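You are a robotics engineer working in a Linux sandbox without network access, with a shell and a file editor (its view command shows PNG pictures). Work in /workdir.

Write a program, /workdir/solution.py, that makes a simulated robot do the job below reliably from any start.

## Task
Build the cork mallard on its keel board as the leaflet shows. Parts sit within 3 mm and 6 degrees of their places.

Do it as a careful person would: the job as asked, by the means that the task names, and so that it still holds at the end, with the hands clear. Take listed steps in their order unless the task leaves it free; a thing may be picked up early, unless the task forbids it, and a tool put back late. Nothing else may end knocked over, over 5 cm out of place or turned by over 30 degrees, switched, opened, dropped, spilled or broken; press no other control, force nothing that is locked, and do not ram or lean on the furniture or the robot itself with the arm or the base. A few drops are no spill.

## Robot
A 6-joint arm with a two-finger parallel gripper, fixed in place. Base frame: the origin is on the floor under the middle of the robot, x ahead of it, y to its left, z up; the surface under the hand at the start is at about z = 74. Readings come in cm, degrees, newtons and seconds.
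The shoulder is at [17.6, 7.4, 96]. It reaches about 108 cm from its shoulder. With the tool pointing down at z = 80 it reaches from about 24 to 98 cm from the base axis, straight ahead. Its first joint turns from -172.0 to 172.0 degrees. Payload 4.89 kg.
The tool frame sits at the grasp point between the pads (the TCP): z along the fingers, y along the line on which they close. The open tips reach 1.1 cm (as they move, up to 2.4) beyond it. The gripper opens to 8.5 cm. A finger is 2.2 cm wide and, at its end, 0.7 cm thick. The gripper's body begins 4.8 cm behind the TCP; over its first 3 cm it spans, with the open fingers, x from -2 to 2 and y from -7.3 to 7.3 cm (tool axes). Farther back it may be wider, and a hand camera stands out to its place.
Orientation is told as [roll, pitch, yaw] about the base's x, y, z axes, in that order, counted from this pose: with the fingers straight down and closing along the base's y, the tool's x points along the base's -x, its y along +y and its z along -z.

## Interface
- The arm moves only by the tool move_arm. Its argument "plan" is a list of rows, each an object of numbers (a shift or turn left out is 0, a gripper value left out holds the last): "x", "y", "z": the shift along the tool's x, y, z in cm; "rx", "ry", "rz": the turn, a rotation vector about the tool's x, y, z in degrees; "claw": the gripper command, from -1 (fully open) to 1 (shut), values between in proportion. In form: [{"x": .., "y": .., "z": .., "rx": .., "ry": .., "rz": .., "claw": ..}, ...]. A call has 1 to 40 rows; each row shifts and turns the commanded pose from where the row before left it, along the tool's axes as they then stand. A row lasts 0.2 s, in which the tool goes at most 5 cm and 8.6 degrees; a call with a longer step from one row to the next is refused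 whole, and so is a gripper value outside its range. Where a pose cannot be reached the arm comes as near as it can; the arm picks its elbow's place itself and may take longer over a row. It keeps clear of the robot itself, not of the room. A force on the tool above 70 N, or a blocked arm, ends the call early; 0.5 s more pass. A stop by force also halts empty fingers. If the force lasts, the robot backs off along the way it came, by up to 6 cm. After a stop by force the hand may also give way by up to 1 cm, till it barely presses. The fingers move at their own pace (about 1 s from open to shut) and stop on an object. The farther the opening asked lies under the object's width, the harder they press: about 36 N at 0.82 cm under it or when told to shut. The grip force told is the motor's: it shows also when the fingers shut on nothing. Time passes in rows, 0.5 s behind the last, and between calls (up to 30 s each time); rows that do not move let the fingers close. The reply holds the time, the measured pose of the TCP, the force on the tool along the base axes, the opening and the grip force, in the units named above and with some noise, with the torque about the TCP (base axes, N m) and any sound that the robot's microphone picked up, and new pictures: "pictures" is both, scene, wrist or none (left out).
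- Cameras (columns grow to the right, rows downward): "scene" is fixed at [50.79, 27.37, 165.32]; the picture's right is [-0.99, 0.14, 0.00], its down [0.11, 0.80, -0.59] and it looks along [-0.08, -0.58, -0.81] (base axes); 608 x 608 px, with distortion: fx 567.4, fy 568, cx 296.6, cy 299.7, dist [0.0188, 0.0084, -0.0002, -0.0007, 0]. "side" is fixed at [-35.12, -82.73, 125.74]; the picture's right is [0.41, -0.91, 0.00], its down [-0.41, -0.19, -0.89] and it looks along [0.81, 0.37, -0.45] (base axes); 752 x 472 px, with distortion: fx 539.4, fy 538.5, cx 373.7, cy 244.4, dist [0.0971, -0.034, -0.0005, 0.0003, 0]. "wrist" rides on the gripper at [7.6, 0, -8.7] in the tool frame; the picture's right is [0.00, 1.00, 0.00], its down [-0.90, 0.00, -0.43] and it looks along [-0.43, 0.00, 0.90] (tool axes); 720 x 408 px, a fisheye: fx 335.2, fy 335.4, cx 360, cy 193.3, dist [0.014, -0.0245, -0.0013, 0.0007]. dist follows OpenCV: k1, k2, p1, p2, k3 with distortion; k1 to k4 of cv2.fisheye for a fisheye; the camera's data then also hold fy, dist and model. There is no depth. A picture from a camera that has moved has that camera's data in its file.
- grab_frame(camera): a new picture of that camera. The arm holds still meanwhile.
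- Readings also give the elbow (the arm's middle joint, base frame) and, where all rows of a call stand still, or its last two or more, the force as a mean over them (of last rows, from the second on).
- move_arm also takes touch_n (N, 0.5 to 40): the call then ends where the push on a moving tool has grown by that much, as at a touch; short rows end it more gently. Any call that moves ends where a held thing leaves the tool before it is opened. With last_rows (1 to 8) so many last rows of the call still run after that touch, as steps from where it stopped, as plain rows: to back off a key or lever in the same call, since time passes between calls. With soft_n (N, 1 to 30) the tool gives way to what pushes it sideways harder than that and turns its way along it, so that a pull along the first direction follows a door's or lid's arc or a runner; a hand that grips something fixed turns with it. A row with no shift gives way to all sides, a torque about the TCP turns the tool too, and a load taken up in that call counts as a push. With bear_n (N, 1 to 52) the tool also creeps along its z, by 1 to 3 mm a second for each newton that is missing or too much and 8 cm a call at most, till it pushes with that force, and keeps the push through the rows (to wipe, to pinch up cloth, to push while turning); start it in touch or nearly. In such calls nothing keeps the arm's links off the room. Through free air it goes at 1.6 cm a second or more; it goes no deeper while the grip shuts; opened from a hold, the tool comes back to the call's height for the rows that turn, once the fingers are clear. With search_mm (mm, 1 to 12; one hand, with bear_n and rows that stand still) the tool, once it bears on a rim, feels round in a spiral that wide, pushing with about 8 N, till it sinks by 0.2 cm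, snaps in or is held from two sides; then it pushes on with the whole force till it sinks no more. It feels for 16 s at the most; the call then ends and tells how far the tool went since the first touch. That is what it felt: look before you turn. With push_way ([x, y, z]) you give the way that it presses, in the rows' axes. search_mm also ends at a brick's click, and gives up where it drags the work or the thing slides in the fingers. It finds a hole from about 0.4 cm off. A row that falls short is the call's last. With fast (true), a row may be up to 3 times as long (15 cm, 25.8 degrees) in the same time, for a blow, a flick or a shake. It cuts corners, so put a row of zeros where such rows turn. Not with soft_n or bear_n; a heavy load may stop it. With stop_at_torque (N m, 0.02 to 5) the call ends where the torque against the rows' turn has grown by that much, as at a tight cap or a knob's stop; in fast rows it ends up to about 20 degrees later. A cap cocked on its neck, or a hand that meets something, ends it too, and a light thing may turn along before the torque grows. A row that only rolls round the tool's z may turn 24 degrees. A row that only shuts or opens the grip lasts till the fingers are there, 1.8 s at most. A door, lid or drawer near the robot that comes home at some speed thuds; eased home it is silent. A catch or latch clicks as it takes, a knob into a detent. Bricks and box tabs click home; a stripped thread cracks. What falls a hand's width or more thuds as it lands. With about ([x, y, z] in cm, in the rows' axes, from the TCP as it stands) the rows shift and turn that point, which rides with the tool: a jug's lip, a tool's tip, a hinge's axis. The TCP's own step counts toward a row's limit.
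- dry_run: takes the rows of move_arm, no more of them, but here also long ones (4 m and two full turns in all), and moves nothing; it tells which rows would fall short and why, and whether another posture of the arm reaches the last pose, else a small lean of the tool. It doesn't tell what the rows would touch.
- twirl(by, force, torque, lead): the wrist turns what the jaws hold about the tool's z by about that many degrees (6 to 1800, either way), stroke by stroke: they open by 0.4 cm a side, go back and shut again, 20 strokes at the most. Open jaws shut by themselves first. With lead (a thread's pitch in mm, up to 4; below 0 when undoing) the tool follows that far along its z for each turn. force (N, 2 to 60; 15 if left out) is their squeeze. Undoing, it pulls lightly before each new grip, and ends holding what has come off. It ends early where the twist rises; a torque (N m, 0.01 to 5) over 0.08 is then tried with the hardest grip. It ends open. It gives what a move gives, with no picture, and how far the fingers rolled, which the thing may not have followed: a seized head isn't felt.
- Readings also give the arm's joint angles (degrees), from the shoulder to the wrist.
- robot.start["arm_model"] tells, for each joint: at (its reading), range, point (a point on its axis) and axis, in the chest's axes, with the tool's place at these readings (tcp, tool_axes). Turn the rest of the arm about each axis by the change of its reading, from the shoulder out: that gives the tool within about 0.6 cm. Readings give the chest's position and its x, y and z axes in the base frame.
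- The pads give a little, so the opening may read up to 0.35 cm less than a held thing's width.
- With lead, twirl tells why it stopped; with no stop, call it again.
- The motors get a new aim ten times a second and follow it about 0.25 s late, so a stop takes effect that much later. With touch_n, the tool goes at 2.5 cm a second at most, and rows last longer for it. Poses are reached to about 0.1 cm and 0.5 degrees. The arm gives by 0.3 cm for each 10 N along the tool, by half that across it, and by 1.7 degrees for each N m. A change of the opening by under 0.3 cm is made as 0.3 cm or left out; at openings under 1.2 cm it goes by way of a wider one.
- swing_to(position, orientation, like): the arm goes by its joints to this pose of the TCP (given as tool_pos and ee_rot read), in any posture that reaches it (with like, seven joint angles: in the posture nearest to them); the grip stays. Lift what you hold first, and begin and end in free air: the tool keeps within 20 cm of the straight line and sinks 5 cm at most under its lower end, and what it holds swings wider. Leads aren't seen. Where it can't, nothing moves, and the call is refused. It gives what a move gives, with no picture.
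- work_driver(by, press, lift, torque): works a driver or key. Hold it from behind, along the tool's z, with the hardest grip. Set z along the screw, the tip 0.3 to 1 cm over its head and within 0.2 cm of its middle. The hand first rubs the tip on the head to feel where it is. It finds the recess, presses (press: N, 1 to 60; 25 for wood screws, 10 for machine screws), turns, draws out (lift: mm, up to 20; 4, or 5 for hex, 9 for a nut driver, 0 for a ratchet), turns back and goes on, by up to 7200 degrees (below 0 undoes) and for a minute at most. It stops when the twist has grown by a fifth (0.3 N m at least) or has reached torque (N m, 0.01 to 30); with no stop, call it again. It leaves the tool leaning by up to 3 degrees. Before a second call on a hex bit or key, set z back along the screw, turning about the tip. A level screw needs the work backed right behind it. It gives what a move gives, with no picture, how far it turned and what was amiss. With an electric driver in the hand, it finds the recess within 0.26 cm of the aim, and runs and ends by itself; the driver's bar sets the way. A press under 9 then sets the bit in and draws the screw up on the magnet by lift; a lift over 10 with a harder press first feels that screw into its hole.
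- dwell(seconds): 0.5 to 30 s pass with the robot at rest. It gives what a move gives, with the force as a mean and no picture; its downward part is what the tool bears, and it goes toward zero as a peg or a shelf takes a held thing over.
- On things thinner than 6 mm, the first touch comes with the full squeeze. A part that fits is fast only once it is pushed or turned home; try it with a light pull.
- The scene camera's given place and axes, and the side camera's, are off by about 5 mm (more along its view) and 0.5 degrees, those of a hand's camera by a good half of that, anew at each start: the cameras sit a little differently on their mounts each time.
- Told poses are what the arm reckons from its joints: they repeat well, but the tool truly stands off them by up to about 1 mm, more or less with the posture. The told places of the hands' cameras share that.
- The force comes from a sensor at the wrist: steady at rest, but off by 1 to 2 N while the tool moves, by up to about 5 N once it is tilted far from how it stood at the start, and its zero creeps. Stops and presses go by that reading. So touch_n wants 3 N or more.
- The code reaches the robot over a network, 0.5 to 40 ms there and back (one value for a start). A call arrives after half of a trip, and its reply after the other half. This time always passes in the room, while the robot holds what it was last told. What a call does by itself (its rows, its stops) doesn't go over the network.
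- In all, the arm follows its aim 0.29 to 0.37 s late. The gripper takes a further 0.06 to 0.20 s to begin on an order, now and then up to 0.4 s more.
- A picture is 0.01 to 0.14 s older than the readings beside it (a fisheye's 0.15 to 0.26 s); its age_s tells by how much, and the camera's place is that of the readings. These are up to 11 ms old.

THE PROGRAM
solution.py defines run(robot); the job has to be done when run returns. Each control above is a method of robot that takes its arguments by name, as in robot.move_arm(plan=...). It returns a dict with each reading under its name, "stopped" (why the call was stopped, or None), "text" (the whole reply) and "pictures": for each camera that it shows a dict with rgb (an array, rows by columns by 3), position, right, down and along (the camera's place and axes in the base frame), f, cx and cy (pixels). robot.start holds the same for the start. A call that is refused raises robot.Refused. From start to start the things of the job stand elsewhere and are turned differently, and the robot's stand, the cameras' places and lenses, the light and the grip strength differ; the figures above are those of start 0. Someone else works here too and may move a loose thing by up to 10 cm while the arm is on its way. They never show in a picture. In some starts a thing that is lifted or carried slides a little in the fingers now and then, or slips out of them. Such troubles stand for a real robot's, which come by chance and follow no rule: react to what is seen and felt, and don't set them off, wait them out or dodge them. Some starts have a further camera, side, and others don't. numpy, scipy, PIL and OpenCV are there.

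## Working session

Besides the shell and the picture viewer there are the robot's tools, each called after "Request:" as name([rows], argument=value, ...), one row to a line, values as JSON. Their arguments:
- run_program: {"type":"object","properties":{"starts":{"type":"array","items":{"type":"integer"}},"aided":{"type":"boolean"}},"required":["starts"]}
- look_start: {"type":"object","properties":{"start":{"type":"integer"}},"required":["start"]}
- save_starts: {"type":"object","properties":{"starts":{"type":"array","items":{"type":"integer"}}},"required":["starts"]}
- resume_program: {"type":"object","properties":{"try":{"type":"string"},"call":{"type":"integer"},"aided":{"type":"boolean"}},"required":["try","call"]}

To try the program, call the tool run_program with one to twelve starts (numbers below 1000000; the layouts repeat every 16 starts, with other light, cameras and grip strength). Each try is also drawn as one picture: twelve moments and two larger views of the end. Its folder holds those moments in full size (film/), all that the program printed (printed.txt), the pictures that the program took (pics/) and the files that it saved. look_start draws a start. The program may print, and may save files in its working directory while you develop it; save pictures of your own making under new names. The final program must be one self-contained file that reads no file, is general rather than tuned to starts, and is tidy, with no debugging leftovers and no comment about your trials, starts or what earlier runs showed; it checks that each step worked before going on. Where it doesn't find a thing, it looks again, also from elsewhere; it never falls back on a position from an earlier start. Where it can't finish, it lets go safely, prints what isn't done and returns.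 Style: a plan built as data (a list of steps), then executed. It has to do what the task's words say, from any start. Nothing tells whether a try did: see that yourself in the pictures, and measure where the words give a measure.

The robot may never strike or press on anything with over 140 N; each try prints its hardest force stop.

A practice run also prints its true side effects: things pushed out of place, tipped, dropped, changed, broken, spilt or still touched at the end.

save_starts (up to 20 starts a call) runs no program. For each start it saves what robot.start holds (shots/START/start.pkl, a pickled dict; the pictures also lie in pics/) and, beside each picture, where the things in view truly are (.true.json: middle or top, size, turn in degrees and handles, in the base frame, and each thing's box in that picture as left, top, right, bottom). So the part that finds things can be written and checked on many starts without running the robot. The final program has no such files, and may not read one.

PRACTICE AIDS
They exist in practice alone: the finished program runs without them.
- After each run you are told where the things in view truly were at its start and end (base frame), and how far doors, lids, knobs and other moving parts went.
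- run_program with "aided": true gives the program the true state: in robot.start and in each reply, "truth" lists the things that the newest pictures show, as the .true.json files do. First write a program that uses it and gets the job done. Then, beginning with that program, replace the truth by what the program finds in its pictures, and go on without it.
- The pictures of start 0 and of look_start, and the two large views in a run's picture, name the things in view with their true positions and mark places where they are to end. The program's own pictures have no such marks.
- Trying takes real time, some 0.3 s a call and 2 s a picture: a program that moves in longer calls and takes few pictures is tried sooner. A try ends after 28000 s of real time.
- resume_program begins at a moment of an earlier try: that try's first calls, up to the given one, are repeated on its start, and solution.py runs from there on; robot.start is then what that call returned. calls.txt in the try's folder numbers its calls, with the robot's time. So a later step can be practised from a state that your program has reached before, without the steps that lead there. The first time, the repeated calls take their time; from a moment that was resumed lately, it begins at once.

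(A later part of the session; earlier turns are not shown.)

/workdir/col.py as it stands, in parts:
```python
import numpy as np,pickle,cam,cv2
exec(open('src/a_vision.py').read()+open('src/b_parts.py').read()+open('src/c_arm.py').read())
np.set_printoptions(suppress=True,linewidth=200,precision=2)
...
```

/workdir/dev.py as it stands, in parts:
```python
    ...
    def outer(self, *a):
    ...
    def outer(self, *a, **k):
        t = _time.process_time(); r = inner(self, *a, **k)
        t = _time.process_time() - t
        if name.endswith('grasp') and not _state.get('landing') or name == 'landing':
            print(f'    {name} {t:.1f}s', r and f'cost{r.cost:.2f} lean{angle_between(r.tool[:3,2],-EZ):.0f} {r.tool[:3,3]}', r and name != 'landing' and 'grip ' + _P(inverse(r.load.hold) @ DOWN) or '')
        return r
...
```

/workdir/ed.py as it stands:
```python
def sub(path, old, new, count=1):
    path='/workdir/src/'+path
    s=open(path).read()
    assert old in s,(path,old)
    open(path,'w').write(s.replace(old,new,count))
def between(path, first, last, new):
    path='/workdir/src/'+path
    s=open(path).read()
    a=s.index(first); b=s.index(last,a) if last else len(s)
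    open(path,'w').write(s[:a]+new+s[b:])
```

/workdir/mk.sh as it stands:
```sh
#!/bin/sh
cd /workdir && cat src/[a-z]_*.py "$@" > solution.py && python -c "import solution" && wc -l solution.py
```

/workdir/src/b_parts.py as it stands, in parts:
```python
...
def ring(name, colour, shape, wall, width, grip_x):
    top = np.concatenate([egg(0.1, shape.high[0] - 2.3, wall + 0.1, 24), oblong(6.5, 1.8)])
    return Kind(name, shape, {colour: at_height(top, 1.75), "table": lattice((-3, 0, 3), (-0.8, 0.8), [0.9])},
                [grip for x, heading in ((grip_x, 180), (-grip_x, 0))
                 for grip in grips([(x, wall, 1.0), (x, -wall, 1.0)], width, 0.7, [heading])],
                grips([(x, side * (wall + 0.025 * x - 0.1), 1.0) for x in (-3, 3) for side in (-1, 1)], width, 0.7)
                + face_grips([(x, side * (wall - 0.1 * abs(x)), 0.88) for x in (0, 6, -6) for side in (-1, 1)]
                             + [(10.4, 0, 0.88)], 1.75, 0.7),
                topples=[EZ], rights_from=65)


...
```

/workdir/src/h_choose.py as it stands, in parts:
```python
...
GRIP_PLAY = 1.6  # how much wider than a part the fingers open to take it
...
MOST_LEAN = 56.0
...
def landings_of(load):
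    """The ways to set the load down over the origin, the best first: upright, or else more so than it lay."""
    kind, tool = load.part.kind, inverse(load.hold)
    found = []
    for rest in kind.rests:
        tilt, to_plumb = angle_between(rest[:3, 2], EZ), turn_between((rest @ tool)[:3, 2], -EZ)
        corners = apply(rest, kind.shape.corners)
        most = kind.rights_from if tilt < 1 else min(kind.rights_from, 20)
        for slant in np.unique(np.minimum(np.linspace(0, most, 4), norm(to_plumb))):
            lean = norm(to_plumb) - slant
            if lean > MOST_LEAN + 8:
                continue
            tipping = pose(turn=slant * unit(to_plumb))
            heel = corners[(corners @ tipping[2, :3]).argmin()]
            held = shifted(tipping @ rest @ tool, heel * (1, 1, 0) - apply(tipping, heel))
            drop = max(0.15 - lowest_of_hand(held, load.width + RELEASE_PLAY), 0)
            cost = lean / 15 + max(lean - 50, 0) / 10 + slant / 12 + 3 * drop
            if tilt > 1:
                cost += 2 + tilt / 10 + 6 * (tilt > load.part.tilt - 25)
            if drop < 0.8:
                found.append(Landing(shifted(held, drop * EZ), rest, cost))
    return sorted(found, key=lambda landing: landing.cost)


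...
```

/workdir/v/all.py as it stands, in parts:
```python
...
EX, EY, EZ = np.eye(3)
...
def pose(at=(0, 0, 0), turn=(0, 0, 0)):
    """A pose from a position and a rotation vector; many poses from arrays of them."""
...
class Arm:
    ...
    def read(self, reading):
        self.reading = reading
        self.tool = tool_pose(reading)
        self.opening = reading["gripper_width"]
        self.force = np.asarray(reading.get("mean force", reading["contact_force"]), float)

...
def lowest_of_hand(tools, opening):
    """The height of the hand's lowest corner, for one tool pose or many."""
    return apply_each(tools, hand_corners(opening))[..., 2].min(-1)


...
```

```bash
cd /workdir && python - <<'E'
from ed import *
between('h_choose.py','        usable = lean < MOST_LEAN\n','        found += [','''        lowest = np.minimum(lowest_of_hand(tools, grip.width), lowest_of_hand(tools, grip.width + GRIP_PLAY))
        lift = np.maximum(table + 0.12 - lowest, 0)
        tools, costs = pose(np.outer(lift, EZ)) @ tools, costs + 5 * lift
        usable = (lean < MOST_LEAN) & (lift < np.minimum(0.8, 0.1 + lean / 60))
''')
E
timeout 500 python -u g1.py 2>&1 | cut -c1-150 | grep -E "ring|bill|back|^grasp"; ./mk.sh dev.py drop.py
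```

```text
grasp 1.0s cost10.3 lean21 w1.75 at[ 6.   -5.17  0.88] landing cost8.0 lean47 heldtilt43 resttilt0 [ 94.15 -22.91  73.95]
grasp 2.7s cost18.0 lean5 w5.95 at[0.75 1.11 2.98] landing cost17.9 lean3 heldtilt87 resttilt87 [ 76.68 -16.98  75.87]
tan cork ring [0. 0. 1.]: grasp 0.7s cost18.7 lean54 w2.8 at[ 4.35 -4.18 -0.6 ] landing cost11.7 lean61 heldtilt65 resttilt0 [ 79.2  -23.    74.02]
dark cork ring [0. 0. 1.]: grasp 0.7s cost21.8 lean54 w2.8 at[ 2.06  4.47 -0.82] landing cost11.7 lean61 heldtilt65 resttilt0 [ 79.2  -23.    74.02]
notched cork ring [0. 0. 1.]: grasp 0.6s cost27.0 lean0 w2.6 at[ 0.5   4.05 -0.76] landing cost27.1 lean0 heldtilt180 resttilt180 [ 75.85 -20.09  75.7
cork back [0.   0.62 0.78]: grasp 0.7s cost14.2 lean52 w0.94 at[ 8.3  -3.63  0.47] landing cost8.0 lean35 heldtilt55 resttilt0 [ 76.17 -19.9   74.02]
cork back [ 0.   -0.62  0.78]: grasp 0.8s cost14.2 lean52 w0.94 at[8.3  3.63 0.47] landing cost8.0 lean35 heldtilt55 resttilt0 [ 76.17 -19.9   74.02]
cork back [0. 0. 1.]: NO GRASP 0.3s
bill [0. 1. 0.]: grasp 0.5s cost7.9 lean18 w5.43 at[ 1.2  -1.45  1.02] landing cost6.5 lean27 heldtilt45 resttilt0 [76.   -9.79 73.9 ]
bill [-0. -1. -0.]: grasp 0.5s cost7.9 lean18 w5.43 at[1.2  1.45 1.02] landing cost6.5 lean27 heldtilt45 resttilt0 [76.   -9.79 73.9 ]
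bill [0.33 0.   0.94]: grasp 0.5s cost25.2 lean18 w5.43 at[ 0.69  0.51 -1.22] landing cost17.6 lean53 heldtilt109 resttilt90 [ 67.97 -21.79  75.08]
2134 solution.py
```

```bash
cd /workdir && python - <<'E'
from ed import *
sub('b_parts.py','rights_from=65','rights_from=75')
sub('h_choose.py','np.linspace(0, most, 4)','np.linspace(0, most, 5)')
E
timeout 500 python -u g1.py 2>&1 | cut -c1-150 | grep -E "ring|^grasp"; ./mk.sh dev.py drop.py
```

```text
grasp 1.0s cost10.5 lean21 w1.75 at[ 6.   -5.17  0.88] landing cost8.2 lean53 heldtilt38 resttilt0 [ 94.15 -22.91  73.95]
grasp 2.6s cost18.0 lean5 w5.95 at[0.75 1.11 2.98] landing cost17.9 lean3 heldtilt87 resttilt87 [ 76.68 -16.98  75.87]
tan cork ring [0. 0. 1.]: grasp 0.7s cost17.9 lean54 w2.8 at[ 4.35 -4.18 -0.6 ] landing cost10.9 lean51 heldtilt75 resttilt0 [ 79.2  -23.    74.02]
dark cork ring [0. 0. 1.]: grasp 0.8s cost18.1 lean45 w2.8 at[ 1.68  4.2  -0.83] landing cost12.4 lean60 heldtilt75 resttilt0 [ 79.2  -23.    74.02]
notched cork ring [0. 0. 1.]: grasp 0.7s cost18.1 lean45 w2.6 at[ 1.69  4.05 -0.83] landing cost12.4 lean60 heldtilt75 resttilt0 [ 79.17 -23.    74.02
2134 solution.py
```

Request:
run_program(starts=[4,7,8,10])

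```text
start 4: the program ran to its end; ended at 1363 s after 611 calls; force stops 0; side effects: none; picture: runs/012_start4/film.png
truly, at the start (base frame, cm): ballast weight middle [48.7, -36.9, 74.7], turned 160.0 degrees; ballast weight middle [48.4, -49.4, 74.7], turned 169.0 degrees; tan cork ring middle [20.1, -69.9, 74.9], turned -133.0 degrees; dark cork ring middle [72.6, -37.8, 74.9], turned -136.0 degrees; notched cork ring middle [32.4, -86.5, 74.9], turned 50.0 degrees; tail board middle [41.7, -56.1, 75.5], turned -129.0 degrees; cork back middle [62.3, -22.6, 75.8], turned 64.0 degrees; neck collar middle [70.1, -61.4, 74.4], turned -126.0 degrees; mallard head middle [51.3, -74.9, 76.9], turned 80.0 degrees; bill middle [64.8, -67.9, 74.9], turned -116.0 degrees
truly, at the end (base frame, cm): ballast weight middle [55.0, -56.7, 78.9], turned 148.0 degrees; ballast weight middle [51.4, -60.3, 78.9], turned 64.0 degrees; tan cork ring middle [52.9, -58.7, 79.1], turned -135.0 degrees; dark cork ring middle [53.0, -58.7, 80.8], turned -135.0 degrees; notched cork ring middle [53.0, -58.7, 82.5], turned -135.0 degrees; tail board middle [61.1, -50.8, 83.9], turned -137.0 degrees; cork back middle [53.0, -58.6, 85.2], turned -135.0 degrees; neck collar middle [47.5, -64.2, 84.7], turned 140.0 degrees; mallard head middle [47.1, -64.7, 88.1], turned -136.0 degrees; bill middle [43.1, -77.0, 74.4], turned -60.0 degrees; keel board middle [53.0, -58.7, 80.9], turned -135.0 degrees; leaflet middle [65.0, -89.0, 87.3], turned -133.0 degrees
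[-0.01  0.03  0.  ] [0. 0. 0.] o241
    refine bill q0.01 colour0.08 mid[-0.05  0.14 -0.04] [-0.05  0.14 -0.04] [0.  0.1 0. ] o242
    HUNT35 bill 2.1s low-0.1 ['q0.79 [ 43.16 -76.97  74.97] yaw-30 tilt6', 'q0.76 [ 43.   -76.91  74.36] yaw-31 tilt161'] o243
      m  4 t1327 [43.07, -76.92, 83.82] [-0.3, 0.1, 150.0] d[-0.09  0.05  0.03] [ 0.2 -0.2  0. ] F[0.5 0.6 0.7] w8.48   
      m 24 t1334 [43.1, -76.94, 83.81] [0.0, 0.3, -60.0] d[-0.06  0.03  0.02] [ 0.3  0.2 -0. ] F[0.4 0.5 1.1] w8.48   
      m 12 t1338 [43.1, -76.94, 83.86] [0.3, -0.4, 30.1] d[-0.06  0.03  0.07] [ 0.5 -0.2  0.1] F[0.5 0.3 1.1] w8.48   
    HUNT36 bill 1.8s low0.0 ['q0.75 [ 43.01 -76.9   74.4 ] yaw-31 tilt161', 'q0.69 [ 43.17 -76.95  75.01] yaw-30 tilt6'] o246
    fitting_grasp 0.0s None 
    fetching_grasp 0.2s cost25.92 lean3 [ 43.48 -77.05  76.58] grip [ 0.95  0.01 -1.25] [-177.8    0.    28.2]
      m  2 t1343 [43.11, -76.94, 83.86] [0.3, -0.4, 30.0] d[-0.05  0.03  0.07] [ 0.4 -0.2  0. ] F[0.58 0.41 0.65] w3.7   
      m  9 t1345 [43.65, -76.9, 80.64] [-2.4, 1.0, -29.8] d[0.   0.02 0.06] [ 0.3 -0.3 -0.1] F[0.2 0.5 0.7] w3.73   
      m  9 t1348 [43.43, -76.99, 76.63] [-2.4, 1.0, -29.7] d[-0.05  0.06  0.05] [ 0.3 -0.3  0. ] F[0.4 0.3 0.8] w3.7 {'touch_n': 6}  
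      m  2 t1349 [43.43, -76.99, 76.64] [-2.4, 1.0, -29.7] d[-0.05  0.06  0.06] [ 0.3 -0.3  0. ] F[0.61 0.57 1.06] w2.11   
    measu s0.72/0.72 change [ 0.06 -0.01 -0.04] [-2.6  0.1  0.5] bias [0. 0. 0.] [0. 0. 0.] o249
    gauge s0.72/0.72 change [ 0.06 -0.01 -0.04] [-2.6  0.1  0.5] bias [0. 0. 0.] [0. 0. 0.] o250
    landing 0.5s cost24.33 lean2 [ 43.33 -77.35  76.57] 
      m 12 t1354 [43.32, -77.26, 80.56] [-2.3, 1.1, -59.6] d[-0.01  0.09 -0.01] [-0.   0.1 -0.1] F[0.7 0.9 0.5] w2.11   
      m  4 t1356 [43.31, -77.28, 77.59] [-2.3, 1.1, -59.6] d[-0.02  0.07  0.02] [-0.   0.1 -0.1] F[0.5 0.9 1.1] w2.11 {'touch_n': 6}  
      m  5 t1358 [43.3, -77.28, 76.64] [-2.3, 1.2, -59.6] d[-0.03  0.07  0.07] [ 0.1  0.2 -0.1] F[-0.2  1.9  4. ] w2.11 {'touch_n': 4}  
      m  2 t1359 [43.29, -77.24, 76.58] [-2.0, 1.1, -59.6] d[-0.04  0.11  0.01] [ 0.1 -0.1 -0.1] F[0.49 0.71 1.47] w3.17   
      m  5 t1361 [43.56, -77.25, 82.55] [-2.0, 1.1, -59.6] d[-0.02  0.07 -0.01] [ 0.1 -0.1 -0.1] F[0.4 0.8 0.5] w3.17   
bill: it had to be laid ready first
      m 10 t1363 [42.67, -75.52, 105.96] [-2.0, 1.1, -59.6] d[-0.04  0.01  0.02] [ 0.1 -0.1 -0.1] F[0.34 1.15 1.12] w3.17   
Not fitted: bill
KEEL 53.17 -58.53 78.14 -135.31 clock 1363.4 cpu 187

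start 7: the program ran to its end; ended at 732 s after 327 calls; force stops 0; side effects: none; picture: runs/012_start7/film.png
truly, at the start (base frame, cm): ballast weight middle [61.7, -56.1, 74.7], turned 93.0 degrees; ballast weight middle [28.0, -45.2, 74.7], turned 35.0 degrees; tan cork ring middle [24.6, -61.6, 74.9], turned -134.0 degrees; dark cork ring middle [89.8, -30.5, 74.9], turned -47.0 degrees; notched cork ring middle [35.4, -70.5, 74.9], turned -131.0 degrees; tail board middle [39.8, -40.2, 75.5], turned 43.0 degrees; cork back middle [63.1, -23.9, 75.8], turned -133.0 degrees; neck collar middle [49.7, -36.6, 74.4], turned -164.0 degrees; mallard head middle [55.6, -68.2, 76.9], turned 114.0 degrees; bill middle [78.1, -42.8, 74.9], turned -21.0 degrees
truly, at the end (base frame, cm): ballast weight middle [55.0, -49.7, 78.9], turned 15.0 degrees; ballast weight middle [58.5, -46.1, 78.9], turned 160.0 degrees; tan cork ring middle [56.6, -48.1, 79.1], turned -135.0 degrees; dark cork ring middle [56.5, -48.1, 80.9], turned -135.0 degrees; notched cork ring middle [56.6, -48.2, 82.6], turned -135.0 degrees; tail board middle [64.6, -40.2, 83.9], turned -135.0 degrees; cork back middle [57.2, -31.0, 75.6], turned -151.0 degrees; neck collar middle [49.7, -36.6, 74.4], turned -164.0 degrees; mallard head middle [55.6, -68.2, 76.9], turned 114.0 degrees; bill middle [78.1, -42.8, 74.9], turned -21.0 degrees; keel board middle [56.6, -48.1, 80.9], turned -135.0 degrees
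-0.06 -0.   -0.03] [-0.  -0.1  0.2] F[ 0.6 -0.8  0.9] w8.47   
    HUNT17 cork back 2.7s low-0.1 ['q0.91 [ 57.25 -31.03  75.69] yaw-151 tilt178', 'q0.60 [ 57.2  -31.01  79.07] yaw-151 tilt3'] o124
    fitting_grasp 0.0s None 
    fetching_grasp 0.3s None 
    fetching_grasp 0.3s None 
cork back: there is no room to take it
== cork back cpu 110
      m  2 t688 [57.2, -31.03, 90.2] [0.0, 0.1, 150.2] d[-0.05  0.   -0.03] [-0.  -0.1  0.2] F[ 0.6 -0.4  0.8] w8.47   
      m 12 t692 [57.2, -31.02, 90.21] [0.1, 0.1, -119.7] d[-0.05  0.01 -0.02] [ 0.  -0.1  0.3] F[ 0.8 -0.8  1.9] w8.47   
      m 12 t696 [57.2, -31.02, 90.21] [0.2, 0.0, -30.1] d[-0.05  0.01 -0.02] [ 0.2 -0.1 -0.1] F[ 0.7 -0.5  0.8] w8.47   
    HUNT18 cork back 2.3s low-0.1 ['q0.90 [ 57.26 -31.03  75.69] yaw-151 tilt178', 'q0.51 [ 57.25 -30.97  78.64] yaw-151 tilt2'] o127
    fitting_grasp 0.0s None 
    fetching_grasp 0.4s None 
    fetching_grasp 0.4s None 
cork back: there is no room to take it
== cork back cpu 114
      m  2 t702 [57.2, -31.02, 90.21] [0.2, 0.0, -30.1] d[-0.06  0.01 -0.02] [ 0.2 -0.1 -0.1] F[ 0.79 -0.49  0.75] w8.47   
      m 12 t706 [57.2, -31.02, 90.21] [0.1, 0.0, -120.1] d[-0.06  0.01 -0.02] [-0.1 -0.1 -0.1] F[ 1.3 -0.4  1.4] w8.47   
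      m 12 t710 [57.19, -31.03, 90.21] [0.0, 0.0, 150.0] d[-0.07  0.   -0.02] [ 0. -0. -0.] F[ 0.3 -1.1  1. ] w8.47   
    HUNT19 cork back 2.9s low-0.1 ['q0.90 [ 57.26 -31.04  75.68] yaw-151 tilt178', 'q0.72 [ 57.15 -31.08  79.18] yaw-151 tilt2'] o130
    fitting_grasp 0.0s None 
    fetching_grasp 0.4s None 
    fetching_grasp 0.3s None 
cork back: there is no room to take it
== cork back cpu 118
      m  2 t716 [57.19, -31.03, 90.21] [0.0, 0.0, 150.1] d[-0.07  0.01 -0.01] [-0.  -0.   0.1] F[ 0.3 -0.9  1.3] w8.47   
      m 12 t721 [57.19, -31.02, 90.21] [0.1, 0.0, -119.8] d[-0.07  0.02 -0.01] [-0.  -0.1  0.2] F[0.7 0.  1.1] w8.47   
      m 12 t725 [57.19, -31.01, 90.21] [0.2, -0.1, -30.0] d[-0.07  0.03 -0.01] [ 0.1 -0.2  0. ] F[ 1.1 -0.4  0.6] w8.47   
    HUNT20 cork back 2.3s low-0.1 ['q0.90 [ 57.26 -31.04  75.67] yaw-151 tilt178', 'q0.72 [ 57.14 -31.08  79.16] yaw-151 tilt2'] o133
    fitting_grasp 0.0s None 
    fetching_grasp 0.3s None 
    fetching_grasp 0.3s None 
cork back: there is no room to take it
      m  9 t732 [57.2, -30.99, 105.99] [0.2, -0.1, -30.0] d[-0.06  0.05  0.02] [ 0.1 -0.2  0. ] F[ 0.18 -0.65  1.45] w8.47   
Not fitted: cork back, neck collar, mallard head, bill
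KEEL 56.74 -47.94 78.17 -134.73 clock 731.7 cpu 122

start 8: the program ran to its end; ended at 1198 s after 602 calls; force stops 0; side effects: none; picture: runs/012_start8/film.png
truly, at the start (base frame, cm): ballast weight middle [44.7, -33.0, 74.7], turned -141.0 degrees; ballast weight middle [52.7, -31.8, 74.7], turned 105.0 degrees; tan cork ring middle [19.1, -60.4, 74.9], turned -126.0 degrees; dark cork ring middle [76.3, -25.6, 74.9], turned -138.0 degrees; notched cork ring middle [33.4, -67.7, 74.9], turned -135.0 degrees; tail board middle [33.8, -45.8, 75.5], turned 126.0 degrees; cork back middle [62.2, -16.4, 75.8], turned -150.0 degrees; neck collar middle [41.0, -43.8, 74.4], turned -35.0 degrees; mallard head middle [47.9, -71.5, 76.9], turned -97.0 degrees; bill middle [55.2, -56.3, 74.9], turned -128.0 degrees
truly, at the end (base frame, cm): ballast weight middle [55.1, -42.6, 78.9], turned -63.0 degrees; ballast weight middle [51.6, -46.1, 78.9], turned 74.0 degrees; tan cork ring middle [53.0, -44.5, 79.1], turned -135.0 degrees; dark cork ring middle [53.0, -44.6, 80.9], turned -135.0 degrees; notched cork ring middle [53.1, -44.6, 82.6], turned -135.0 degrees; tail board middle [61.2, -36.5, 82.6], turned -136.0 degrees; cork back middle [62.2, -16.4, 75.8], turned -150.0 degrees; neck collar middle [40.8, -44.1, 74.4], turned -33.0 degrees; mallard head middle [47.9, -71.5, 76.9], turned -97.0 degrees; bill middle [55.2, -56.3, 74.9], turned -128.0 degrees; keel board middle [53.1, -44.5, 80.9], turned -135.0 degrees; leaflet middle [76.9, -59.7, 87.3], turned -127.0 degrees
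t [-0.1  -0.04  0.52] [ 0.9  4.1 -1.2] o229
      m  2 t1175 [62.55, -35.19, 85.95] [-0.2, 8.0, 44.2] d[-0.01 -0.08  0.01] [-0.2 -0.7 -0.7] F[-0.8 -0.5 -0.6] w3.59   
      m  3 t1178 [62.67, -34.99, 85.73] [0.7, 12.4, 45.3] d[ 0.05 -0.02  0.19] [-0.3 -0.7 -0.8] F[1.9 2.  3.6] w3.59 {'touch_n': 6}  
      m  2 t1179 [62.66, -34.99, 85.73] [0.8, 12.4, 45.4] d[0.1  0.03 0.36] [-0.3 -0.6 -0.9] F[3.2 3.8 7.8] w3.59 {'touch_n': 6}  
      m  2 t1180 [62.66, -34.99, 85.72] [0.8, 12.4, 45.4] d[0.15 0.09 0.52] [-0.3 -0.5 -1.1] F[2.9 4.  9.9] w3.59 {'touch_n': 6}  
      m  3 t1181 [62.67, -35.0, 85.73] [0.7, 12.3, 45.2] d[0.16 0.08 1.05] [-0.3 -0.7 -1.2] F[ 0.4 -0.5  0.9] w3.59 {'touch_n': 6} stopped in row 3: the force on the tool changed by as much a 
      m 15 t1182 [62.66, -35.01, 85.73] [0.6, 12.2, 45.0] d[0.15 0.07 1.37] [-0.3 -0.8 -1.4] F[-0.1 -1.1  0.6] w3.59 {'touch_n': 4} stopped in row 4: the force on the tool changed by as much a 
    measu s0.93/0.93 change [0.   0.03 0.  ] [-0.1 -4.1  0.3] seat [-0.13 -0.08  0.52] [ 0.1  4.3 -0.8] o230
      m  2 t1185 [62.64, -35.01, 85.86] [0.7, 12.1, 45.3] d[ 0.13  0.07 -0.07] [-0.2 -0.8 -1.1] F[-2.1 -2.5 -2. ] w3.59   
      m  3 t1187 [62.8, -34.94, 85.71] [0.9, 16.4, 45.4] d[0.21 0.1  0.17] [-0.1 -0.8 -1.6] F[-1.6 -0.2 -0.5] w3.59 {'touch_n': 6}  
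      m  2 t1188 [62.76, -34.89, 85.68] [0.8, 16.5, 45.7] d[0.25 0.18 0.38] [-0.2 -0.7 -1.8] F[0.1 2.9 3. ] w3.59 {'touch_n': 6}  
      m  2 t1189 [62.75, -34.9, 85.69] [0.7, 16.4, 45.6] d[0.28 0.25 0.61] [-0.2 -0.7 -2.1] F[-0.5 -0.2  0.1] w3.59 {'touch_n': 6} stopped in row 2: the force on the tool changed by as much a 
      m  2 t1191 [62.78, -34.88, 85.48] [0.8, 16.4, 45.5] d[ 0.19  0.03 -0.24] [-0.1 -0.7 -2. ] F[ 0.11 -0.14 -0.45] w4.56   
      m  5 t1193 [64.02, -33.79, 91.25] [0.7, 16.4, 45.5] d[ 0.15 -0.06 -0.22] [-0.2 -0.8 -2. ] F[ 0.4  0.2 -0.6] w4.56   
      m  2 t1194 [64.02, -33.79, 91.25] [0.7, 16.4, 45.5] d[ 0.15 -0.06 -0.22] [-0.2 -0.8 -2. ] F[ 0.29  0.25 -0.68] w8.5   
    refine tail board q0.31 colour0.30 mid[ 0.05 -0.12  0.  ] [ 0.05 -0.12  0.  ] [ 0.  0. -0.] o231
    refine tail board q0.86 colour0.85 mid[ 0.05 -0.04  0.72] [-0.11 -0.09  0.44] [ 0.3  5.3 -1.2] o232
tail board: it isn't seen in its place
      m  9 t1198 [63.9, -33.72, 105.79] [0.7, 16.4, 45.6] d[ 0.03  0.01 -0.17] [-0.2 -0.8 -1.9] F[-0.03  0.26 -0.48] w8.5   
Not fitted: tail board, cork back, neck collar, mallard head, bill
KEEL 53.2 -44.4 78.16 -135.17 clock 1198.2 cpu 161

start 10: the program ran to its end; ended at 1525 s after 674 calls; force stops 0; side effects: none; picture: runs/012_start10/film.png
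truly, at the start (base frame, cm): ballast weight middle [44.4, -46.4, 74.7], turned -77.0 degrees; ballast weight middle [46.8, -27.9, 74.7], turned 156.0 degrees; tan cork ring middle [28.4, -57.3, 74.9], turned -136.0 degrees; dark cork ring middle [89.7, -31.8, 74.9], turned -132.0 degrees; notched cork ring middle [42.5, -70.1, 74.9], turned -126.0 degrees; tail board middle [42.3, -40.1, 75.5], turned -136.0 degrees; cork back middle [74.5, -17.8, 75.8], turned -128.0 degrees; neck collar middle [51.2, -34.6, 74.4], turned -126.0 degrees; mallard head middle [60.7, -60.1, 76.9], turned 176.0 degrees; bill middle [60.9, -29.3, 74.9], turned 146.0 degrees
truly, at the end (base frame, cm): ballast weight middle [58.6, -46.0, 78.9], turned 139.0 degrees; ballast weight middle [62.2, -42.5, 78.9], turned -171.0 degrees; tan cork ring middle [60.1, -44.6, 79.1], turned -135.0 degrees; dark cork ring middle [60.1, -44.6, 80.8], turned -135.0 degrees; notched cork ring middle [60.1, -44.6, 82.5], turned -135.0 degrees; tail board middle [68.1, -36.5, 83.9], turned -134.0 degrees; cork back middle [60.1, -44.5, 85.2], turned -135.0 degrees; neck collar middle [54.7, -50.0, 84.8], turned -45.0 degrees; mallard head middle [71.4, -61.1, 76.1], turned -31.0 degrees; bill middle [43.2, -59.2, 74.9], turned -150.0 degrees; keel board middle [60.1, -44.5, 80.9], turned -135.0 degrees
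0.1 -0.4 -0.1] F[-0.7 -0.2 -0.3] w3.66   
      m 10 t1493 [43.03, -59.52, 76.63] [-0.4, -0.1, 58.8] d[ 0.1  -0.03  0.12] [-0.1 -0.4 -0.1] F[-1.  -0.3 -0.3] w3.66 {'touch_n': 6}  
      m  2 t1495 [43.02, -59.52, 76.64] [-0.4, -0.1, 58.8] d[ 0.09 -0.03  0.13] [-0.1 -0.4 -0.1] F[-0.78 -0.17 -0.14] w2.07   
    gauge s0.71/0.75 change [-0.04 -0.13  0.  ] [-0.  -0.  -0.6] bias [-0.02 -0.    0.03] [0.  1.1 0. ] o232
      m 11 t1499 [49.09, -55.61, 90.6] [-0.4, -0.2, 44.2] d[ 0.13 -0.04  0.11] [ 0.1 -0.1  0.1] F[-1.29  0.09 -0.59] w2.07   
    measu s0.59/0.60 change [ 0.02  0.01 -0.03] [-0.   0.3  0.2] seat [2.76 0.1  0.13] [-0.  -0.2 -0.1] o233
      m  4 t1502 [49.53, -55.12, 90.59] [-0.4, -0.2, 44.2] d[ 0.02 -0.08  0.1 ] [ 0.1 -0.1  0.1] F[-1.2 -0.3 -0.5] w2.07 {'touch_n': 6}  
      m  2 t1503 [49.55, -55.03, 90.5] [-0.9, -0.4, 44.2] d[ 0.1  -0.04  0.14] [-0.2 -0.4  0.1] F[-1.8 -0.1 -0.8] w2.07 {'touch_n': 6}  
      m  9 t1505 [50.23, -54.31, 90.51] [-0.9, -0.4, 44.2] d[ 0.03 -0.06  0.15] [-0.2 -0.4  0.1] F[-1.5  0.  -0.5] w2.07 {'touch_n': 5}  
    measu s0.58/0.64 change [0.03 0.02 0.03] [-0.   1.1  0.2] seat [ 1.06 -0.   -0.01] [ 0.4 -1.1 -0.3] o234
      m  4 t1508 [50.75, -53.9, 90.48] [-0.9, -0.4, 44.2] d[ 0.06 -0.13  0.12] [-0.2 -0.4  0.1] F[-1.2  0.1 -0.5] w2.07 {'touch_n': 6}  
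      m 10 t1511 [51.4, -53.22, 90.48] [-0.9, -0.4, 44.2] d[ 0.08 -0.08  0.12] [-0.2 -0.4  0.1] F[-1.5  0.3 -0.9] w2.07 {'touch_n': 4}  
      m  8 t1513 [49.07, -55.63, 90.49] [-0.9, -0.4, 44.2] d[ 0.14 -0.12  0.13] [-0.2 -0.4  0.1] F[-0.9  0.  -0.1] w2.07   
bill: its seat isn't felt
    landing 0.4s cost0.57 lean2 [ 42.64 -59.2   76.64] 
      m 10 t1516 [42.77, -59.35, 80.73] [-0.8, -1.4, 29.7] d[ 0.13 -0.15  0.09] [-0.3 -0.1  0. ] F[-1.4 -0.2 -0.5] w2.07   
      m  5 t1518 [42.79, -59.37, 77.72] [-0.8, -1.4, 29.7] d[ 0.15 -0.17  0.08] [-0.3 -0.1  0. ] F[-1.2  0.3 -0.3] w2.07 {'touch_n': 6}  
      m  5 t1520 [42.81, -59.37, 76.76] [-0.8, -1.4, 29.7] d[ 0.17 -0.17  0.12] [-0.3 -0.1  0. ] F[-0.9  0.3 -0.2] w2.07 {'touch_n': 4}  
      m  2 t1521 [42.81, -59.37, 76.76] [-0.8, -1.4, 29.7] d[ 0.17 -0.17  0.12] [-0.3 -0.1  0. ] F[-0.9   0.14 -0.04] w3.07   
      m  5 t1523 [42.64, -59.39, 82.75] [-0.8, -1.4, 29.7] d[ 0.16 -0.16  0.11] [-0.3 -0.1  0. ] F[-0.8  0.4 -1.2] w3.07   
      m 10 t1526 [42.47, -59.29, 106.0] [-0.8, -1.4, 29.7] d[-0.01 -0.06  0.08] [-0.3 -0.1  0. ] F[-0.83  0.56 -0.52] w3.07   
Not fitted: bill
KEEL 60.2 -44.42 78.12 -134.97 clock 1525.5 cpu 164
```

```bash
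cd /workdir && cat > rep2.py <<'E'
"""Compact story of a run: drops, hunts, grasps, troubles."""
import sys,glob,re
pat=sys.argv[1]
for d in sorted(glob.glob(f'/workdir/runs/{pat}' if 'start' in pat else f'/workdir/runs/{pat}_start*'),key=lambda d:int(d.split('start')[1])):
    print('#####',d.split('/')[-1]); last=[]
    for l in open(d+'/printed.txt').read().split('\n'):
        if l.startswith('DROP'): l='DROP '+l[5:].split(' at ')[0]+' '+l.split('keel-frame')[1]
        elif l.startswith('    HUNT'): l=re.sub(r' +',' ',l.replace("'","")); l='  '+re.sub(r' (ballast|cork|tan|dark|notched|tail|neck|mallard|bill)[a-z ]* [\d.]+s','',l); l=re.sub(r'(, q[\d.]+) \[[^\]]*\]',r'\1',l)
        elif l.startswith('    fetching') or l.startswith('    landing'): l='  '+re.sub(r' +',' ',l.split('[')[0])
        elif l.startswith((' ','==','KEEL')) or not l or l.endswith('slipped from the fingers') and last and last[-1].startswith('DROP') or 'laid ready' in l: continue
        elif l.endswith(': in its place'): l='OK '+l[:-14]
        last.append(l); print(l[:150])
E
python rep2.py 012_start4 | head -70
```

```text
##### 012_start4
DROP ballast weight row 17/20  [2.4  0.   3.99]
   HUNT1 low3.5 [q0.58 [ 51.46 -60.29 78.83] yaw31 tilt26, q0.57 yaw-153 tilt23] o8
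OK ballast weight
DROP ballast weight row 9/15  [-6.64 -7.93  5.99]
   HUNT2 low-0.2 [q0.86 [ 44.1 -42.43 74.49] yaw56 tilt2, q0.86 yaw179 tilt2] o16
OK ballast weight
DROP tan cork ring row 16/22  [ 8.01 -3.77 12.21]
   HUNT3 low4.1 [q0.51 [ 46.66 -61.38 83.48] yaw-122 tilt81, q0.41 yaw-122 tilt84] o32
   HUNT4 low4.1 [q0.59 [ 46.62 -61.47 83.43] yaw-122 tilt81, q0.39 yaw59 tilt82] o35
   fetching_grasp 0.7s cost8.85 lean9 
   landing 0.4s cost8.39 lean52 
   HUNT5 low-0.1 [q0.91 [ 25.12 -71.38 74.76] yaw31 tilt1, q0.41 yaw31 tilt174] o42
OK tan cork ring
DROP dark cork ring row 19/20  [ 0.2  -0.   10.73]
   HUNT6 low5.5 [q0.76 [ 53.01 -58.69 80.42] yaw-136 tilt179, q0.76 yaw-136 tilt0] o59
   HUNT7 low5.8 [q0.75 [ 52.98 -58.68 80.68] yaw-136 tilt0, q0.70 yaw-136 tilt179] o62
OK dark cork ring
DROP notched cork ring row 27/32  [ 2.18 -0.   12.18]
   HUNT8 low-0.2 [q0.87 [ 49.5 -49.81 78.74] yaw-130 tilt50, q0.54 yaw54 tilt51] o70
   HUNT9 low-0.2 [q0.86 [ 49.44 -49.85 78.75] yaw-130 tilt51, q0.48 yaw54 tilt51] o73
OK notched cork ring
   fetching_grasp 2.2s cost4.37 lean8 
   fetching_grasp 1.1s cost4.37 lean8 
   landing 0.3s cost0.83 lean8 
DROP tail board row 11/19  [ 1.47 -6.64 10.8 ]
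   HUNT10 low-0.3 [q0.73 [ 37.21 -46.86 75.35] yaw-143 tilt6, q0.61 yaw-141 tilt161] o92
   HUNT11 low-0.0 [q0.76 [ 37.2 -46.82 75.41] yaw-144 tilt0, q0.49 yaw-143 tilt163] o95
OK tail board
DROP cork back row 25/30  [-3.   -1.87 13.05]
   HUNT12 low-0.2 [q0.91 [ 50.62 -46.76 76.05] yaw-156 tilt5, q0.65 yaw-160 tilt169] o109
   HUNT13 low-0.1 [q0.92 [ 50.58 -46.76 76.08] yaw-155 tilt5, q0.58 yaw-155 tilt170] o112
OK cork back
DROP neck collar row 12/18  [ 1.22  5.24 11.76]
   HUNT14 low-0.5 [q0.81 [ 61.58 -72.81 74.14] yaw14 tilt6, q0.81 yaw-163 tilt10] o128
   HUNT15 low-0.1 [q0.84 [ 61.52 -72.67 74.37] yaw16 tilt1, q0.83 yaw-165 tilt1] o131
OK neck collar
DROP mallard head row 19/28  [ 9.93  3.64 14.28]
   HUNT16 low-0.4 [q0.86 [ 44.08 -82.46 75.56] yaw101 tilt90, q0.64 yaw-83 tilt95] o145
   HUNT17 low-0.3 [q0.74 [ 44.13 -82.48 75.66] yaw101 tilt88, q0.43 yaw-81 tilt95] o148
   fetching_grasp 0.5s cost13.30 lean36 
   landing 0.6s cost4.05 lean49 
   HUNT18 low-0.2 [q0.85 [ 44.83 -80.51 76.79] yaw118 tilt0, q0.59 yaw-63 tilt5] o155
OK mallard head
DROP bill row 11/20  [ 4.54  7.98 16.15]
   HUNT19 low-0.3 [q0.80 [ 47.44 -77.01 74.86] yaw-28 tilt9, q0.71 yaw-29 tilt161] o171
   HUNT20 low0.0 [q0.82 [ 47.31 -76.92 74.39] yaw-29 tilt161, q0.74 yaw-29 tilt5] o174
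   fetching_grasp 0.1s cost25.46 lean2 
   landing 0.5s cost24.35 lean0 
   HUNT21 low-0.0 [q0.79 [ 43.04 -77.04 75.02] yaw-30 tilt6, q0.78 yaw-31 tilt160] o181
   HUNT22 low-0.0 [q0.77 [ 42.89 -76.99 74.36] yaw-30 tilt161, q0.72 yaw-29 tilt5] o184
   fetching_grasp 0.1s cost26.23 lean7 
bill: the fingers didn't close on it
   HUNT23 low-0.1 [q0.74 [ 44.46 -77.93 74.97] yaw-34 tilt5, q0.73 yaw-34 tilt160] o189
   HUNT24 low-0.0 [q0.76 [ 44.34 -77.85 74.36] yaw-34 tilt161, q0.69 yaw-34 tilt4] o192
   fetching_grasp 0.1s cost25.55 lean1 
   landing 0.5s cost24.23 lean1 
   HUNT25 low-0.0 [q0.77 [ 43.07 -77. 74.92] yaw-29 tilt4, q0.77 yaw-30 tilt161] o199
   HUNT26 low-0.0 [q0.76 [ 42.93 -76.96 74.38] yaw-30 tilt161, q0.71 yaw-30 tilt5] o202
   fetching_grasp 0.2s cost26.43 lean3 
   landing 0.5s cost24.37 lean3 
   HUNT27 low-0.0 [q0.77 [ 43.07 -77.18 75.02] yaw-60 tilt5, q0.73 yaw-60 tilt160] o209
   HUNT28 low-0.0 [q0.81 [ 42.99 -77.03 74.36] yaw-60 tilt161, q0.72 yaw-60 tilt5] o212
   fetching_grasp 0.1s cost25.16 lean18 
bill: the fingers didn't close on it
   HUNT29 low-0.1 [q0.76 [ 44.26 -77.58 74.94] yaw-80 tilt4, q0.74 yaw-80 tilt160] o217
   HUNT30 low-0.0 [q0.78 [ 44.24 -77.43 74.35] yaw-79 tilt161, q0.69 yaw-80 tilt5] o220
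   fetching_grasp 0.1s cost25.57 lean18 
bill: the fingers didn't close on it
   HUNT31 low-0.1 [q0.79 [ 43.71 -79.08 74.94] yaw-60 tilt4, q0.75 yaw-59 tilt161] o225
```

```bash
cd /workdir && python rep2.py 012_start7 | head -42;  python rep2.py 012_start8 | head -60
```

```text
##### 012_start7
DROP ballast weight row 15/19  [2.4  0.   7.99]
   HUNT1 low4.1 [q0.76 [ 55.06 -49.76 78.88] yaw-164 tilt3, q0.75 yaw18 tilt3] o8
OK ballast weight
DROP ballast weight row 10/18  [  6.87 -10.1    3.99]
   HUNT2 low-0.1 [q0.90 [ 46. -45.92 74.67] yaw-164 tilt3, q0.90 yaw138 tilt3] o16
OK ballast weight
DROP tan cork ring row 17/22  [ 5.56 -2.21 12.2 ]
   HUNT3 low3.5 [q0.92 [ 53.61 -52.26 79.87] yaw-125 tilt7, q0.41 yaw-122 tilt24] o32
   HUNT4 low3.5 [q0.94 [ 53.59 -52.26 79.89] yaw-125 tilt7, q0.51 yaw-125 tilt4] o35
OK tan cork ring
DROP dark cork ring row 21/22  [ 0.2   0.   10.73]
   HUNT5 low8.8 [q0.78 [ 56.51 -47.98 84.53] yaw-134 tilt4, q0.75 yaw-134 tilt176] o51
   HUNT6 low8.8 [q0.79 [ 56.52 -47.97 84.54] yaw-134 tilt4, q0.75 yaw-134 tilt176] o54
OK dark cork ring
DROP notched cork ring row 16/21  [ 5.79  0.14 12.18]
   HUNT7 low3.8 [q0.36 [ 54.27 -52.39 80.36] yaw-132 tilt168, q0.33 yaw-131 tilt7] o68
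   HUNT8 low7.6 [q0.72 [ 53.6 -52.91 82.49] yaw-130 tilt0, q0.40 yaw-130 tilt158] o71
OK notched cork ring
DROP tail board row 22/32  [-5.42 -6.83 10.8 ]
   HUNT9 low-0.2 [q0.91 [ 54.45 -31.1 75.98] yaw-140 tilt8, q0.68 yaw-140 tilt159] o88
   HUNT10 low-0.0 [q0.84 [ 54.48 -31.05 76.12] yaw-140 tilt8, q0.53 yaw-140 tilt160] o91
OK tail board
DROP cork back row 10/19  [-14.33  -8.29  13.05]
   HUNT11 low-0.1 [q0.91 [ 57.21 -31.07 75.63] yaw-151 tilt178, q0.76 yaw-151 tilt2] o106
   HUNT12 low-0.1 [q0.87 [ 57.25 -31.04 75.65] yaw-151 tilt178, q0.51 yaw-151 tilt1] o109
   fetching_grasp 0.3s None 
   fetching_grasp 0.3s None 
cork back: there is no room to take it
   HUNT13 low-0.1 [q0.89 [ 57.26 -31.04 75.67] yaw-151 tilt178, q0.52 yaw-151 tilt1] o112
   fetching_grasp 0.3s None 
   fetching_grasp 0.3s None 
cork back: there is no room to take it
   HUNT14 low-0.1 [q0.88 [ 57.24 -31.04 75.67] yaw-151 tilt178, q0.71 yaw-151 tilt2] o115
   fetching_grasp 0.3s None 
   fetching_grasp 0.3s None 
cork back: there is no room to take it
   HUNT15 low-0.1 [q0.90 [ 57.26 -31.03 75.69] yaw-151 tilt178, q0.72 yaw-151 tilt2] o118
   fetching_grasp 0.4s None 
   fetching_grasp 0.4s None 
cork back: there is no room to take it
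   HUNT16 low-0.1 [q0.91 [ 57.26 -31.03 75.69] yaw-151 tilt178, q0.73 yaw-151 tilt2] o121
##### 012_start8
DROP ballast weight row 13/21  [-1.81 -3.6   5.99]
   HUNT1 low4.2 [q0.88 [ 51.56 -41.1 78.86] yaw-84 tilt2, q0.87 yaw-10 tilt1] o7
   HUNT2 low4.2 [q0.88 [ 51.53 -41.08 78.87] yaw165 tilt0, q0.88 yaw-82 tilt0] o10
OK ballast weight
DROP ballast weight row 8/12  [-2.48 -2.81  3.99]
   HUNT3 low4.1 [q0.87 [ 53.37 -40.98 78.81] yaw-151 tilt3, q0.85 yaw102 tilt2] o25
   HUNT4 low4.2 [q0.86 [ 53.37 -41.01 78.86] yaw97 tilt0, q0.85 yaw28 tilt0] o28
OK ballast weight
DROP tan cork ring row 19/23  [ 2.91 -0.97 12.2 ]
   HUNT5 low-0.1 [q0.88 [ 47.34 -37.51 77.1 ] yaw-142 tilt27, q0.45 yaw41 tilt29] o43
   HUNT6 low-0.1 [q0.91 [ 47.36 -37.55 77.15] yaw-142 tilt28, q0.44 yaw38 tilt28] o46
OK tan cork ring
DROP dark cork ring row 15/20  [-5.76  0.62 12.17]
   HUNT7 low-0.1 [q0.91 [ 63.37 -46.54 77.99] yaw-129 tilt38, q0.84 yaw-129 tilt142] o63
   HUNT8 low-0.1 [q0.93 [ 63.38 -46.5 78. ] yaw-129 tilt38, q0.78 yaw-128 tilt141] o66
   fetching_grasp 0.5s cost6.92 lean30 
   landing 0.3s cost1.39 lean0 
   HUNT9 low-0.1 [q0.89 [ 79.02 -26.21 74.76] yaw-150 tilt0, q0.82 yaw-150 tilt180] o73
OK dark cork ring
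DROP notched cork ring row 19/21  [ 0.17 -0.   12.17]
   HUNT10 low3.3 [q0.04 [ 33.5 -36.6 84.99] yaw67 tilt43, q0.03 yaw-6 tilt82] o90
OK notched cork ring
DROP tail board row 14/22  [-0.72 -5.31 10.81]
   HUNT11 low-0.2 [q0.91 [ 45.31 -32.27 76.64] yaw-67 tilt17, q0.71 yaw-67 tilt163] o98
   HUNT12 low-0.0 [q0.95 [ 45.28 -32.33 76.77] yaw-67 tilt17, q0.67 yaw-67 tilt163] o101
tail board: it isn't seen in its place
   HUNT13 low0.6 [q0.44 [ 72.56 -53.73 77.13] yaw17 tilt18, q0.29 yaw-159 tilt57] o115
   HUNT14 low8.7 [q0.92 [ 60.92 -36.58 84.67] yaw-136 tilt7, q0.53 yaw-136 tilt156] o118
tail board: it isn't seen in its place
   HUNT15 low0.6 [q0.43 [ 72.41 -53.59 77.3 ] yaw19 tilt20, q0.38 yaw-165 tilt15] o130
   HUNT16 low8.7 [q0.94 [ 60.95 -36.58 84.66] yaw-136 tilt5, q0.51 yaw-137 tilt158] o133
tail board: it isn't seen in its place
   HUNT17 low8.6 [q0.89 [ 60.93 -36.63 84.6 ] yaw-136 tilt7, q0.58 yaw-137 tilt155] o145
   HUNT18 low8.6 [q0.93 [ 60.94 -36.62 84.62] yaw-136 tilt6, q0.64 yaw-136 tilt174] o148
tail board: it isn't seen in its place
   HUNT19 low0.6 [q0.40 [ 72.16 -53.98 77.39] yaw18 tilt22, q0.23 yaw13 tilt55] o160
   HUNT20 low8.5 [q0.94 [ 60.89 -36.6 84.58] yaw-136 tilt7, q0.45 yaw44 tilt8] o163
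tail board: it isn't seen in its place
   HUNT21 low0.1 [q0.32 [ 71.87 -55.26 76.54] yaw-167 tilt65, q0.27 yaw10 tilt63] o175
   HUNT22 low8.5 [q0.94 [ 60.93 -36.62 84.58] yaw-136 tilt7, q0.45 yaw44 tilt7] o178
tail board: it isn't seen in its place
   HUNT23 low0.9 [q0.37 [ 70.91 -54.53 77.35] yaw20 tilt51, q0.29 yaw-163 tilt60] o190
   HUNT24 low8.6 [q0.95 [ 60.93 -36.64 84.6 ] yaw-136 tilt7, q0.66 yaw-136 tilt173] o193
tail board: it isn't seen in its place
   HUNT25 low0.8 [q0.37 [ 71.14 -54.66 77.25] yaw15 tilt52, q0.29 yaw-162 tilt53] o205
   HUNT26 low8.4 [q0.94 [ 60.89 -36.66 84.53] yaw-136 tilt8, q0.65 yaw-136 tilt172] o208
tail board: it isn't seen in its place
   HUNT27 low0.9 [q0.35 [ 71.98 -54.34 77.25] yaw15 tilt16, q0.33 yaw20 tilt22] o220
   HUNT28 low8.5 [q0.94 [ 60.96 -36.64 84.56] yaw-136 tilt7, q0.50 yaw-136 tilt155] o223
tail board: it isn't seen in its place
Not fitted: tail board, cork back, neck collar, mallard head, bill
```

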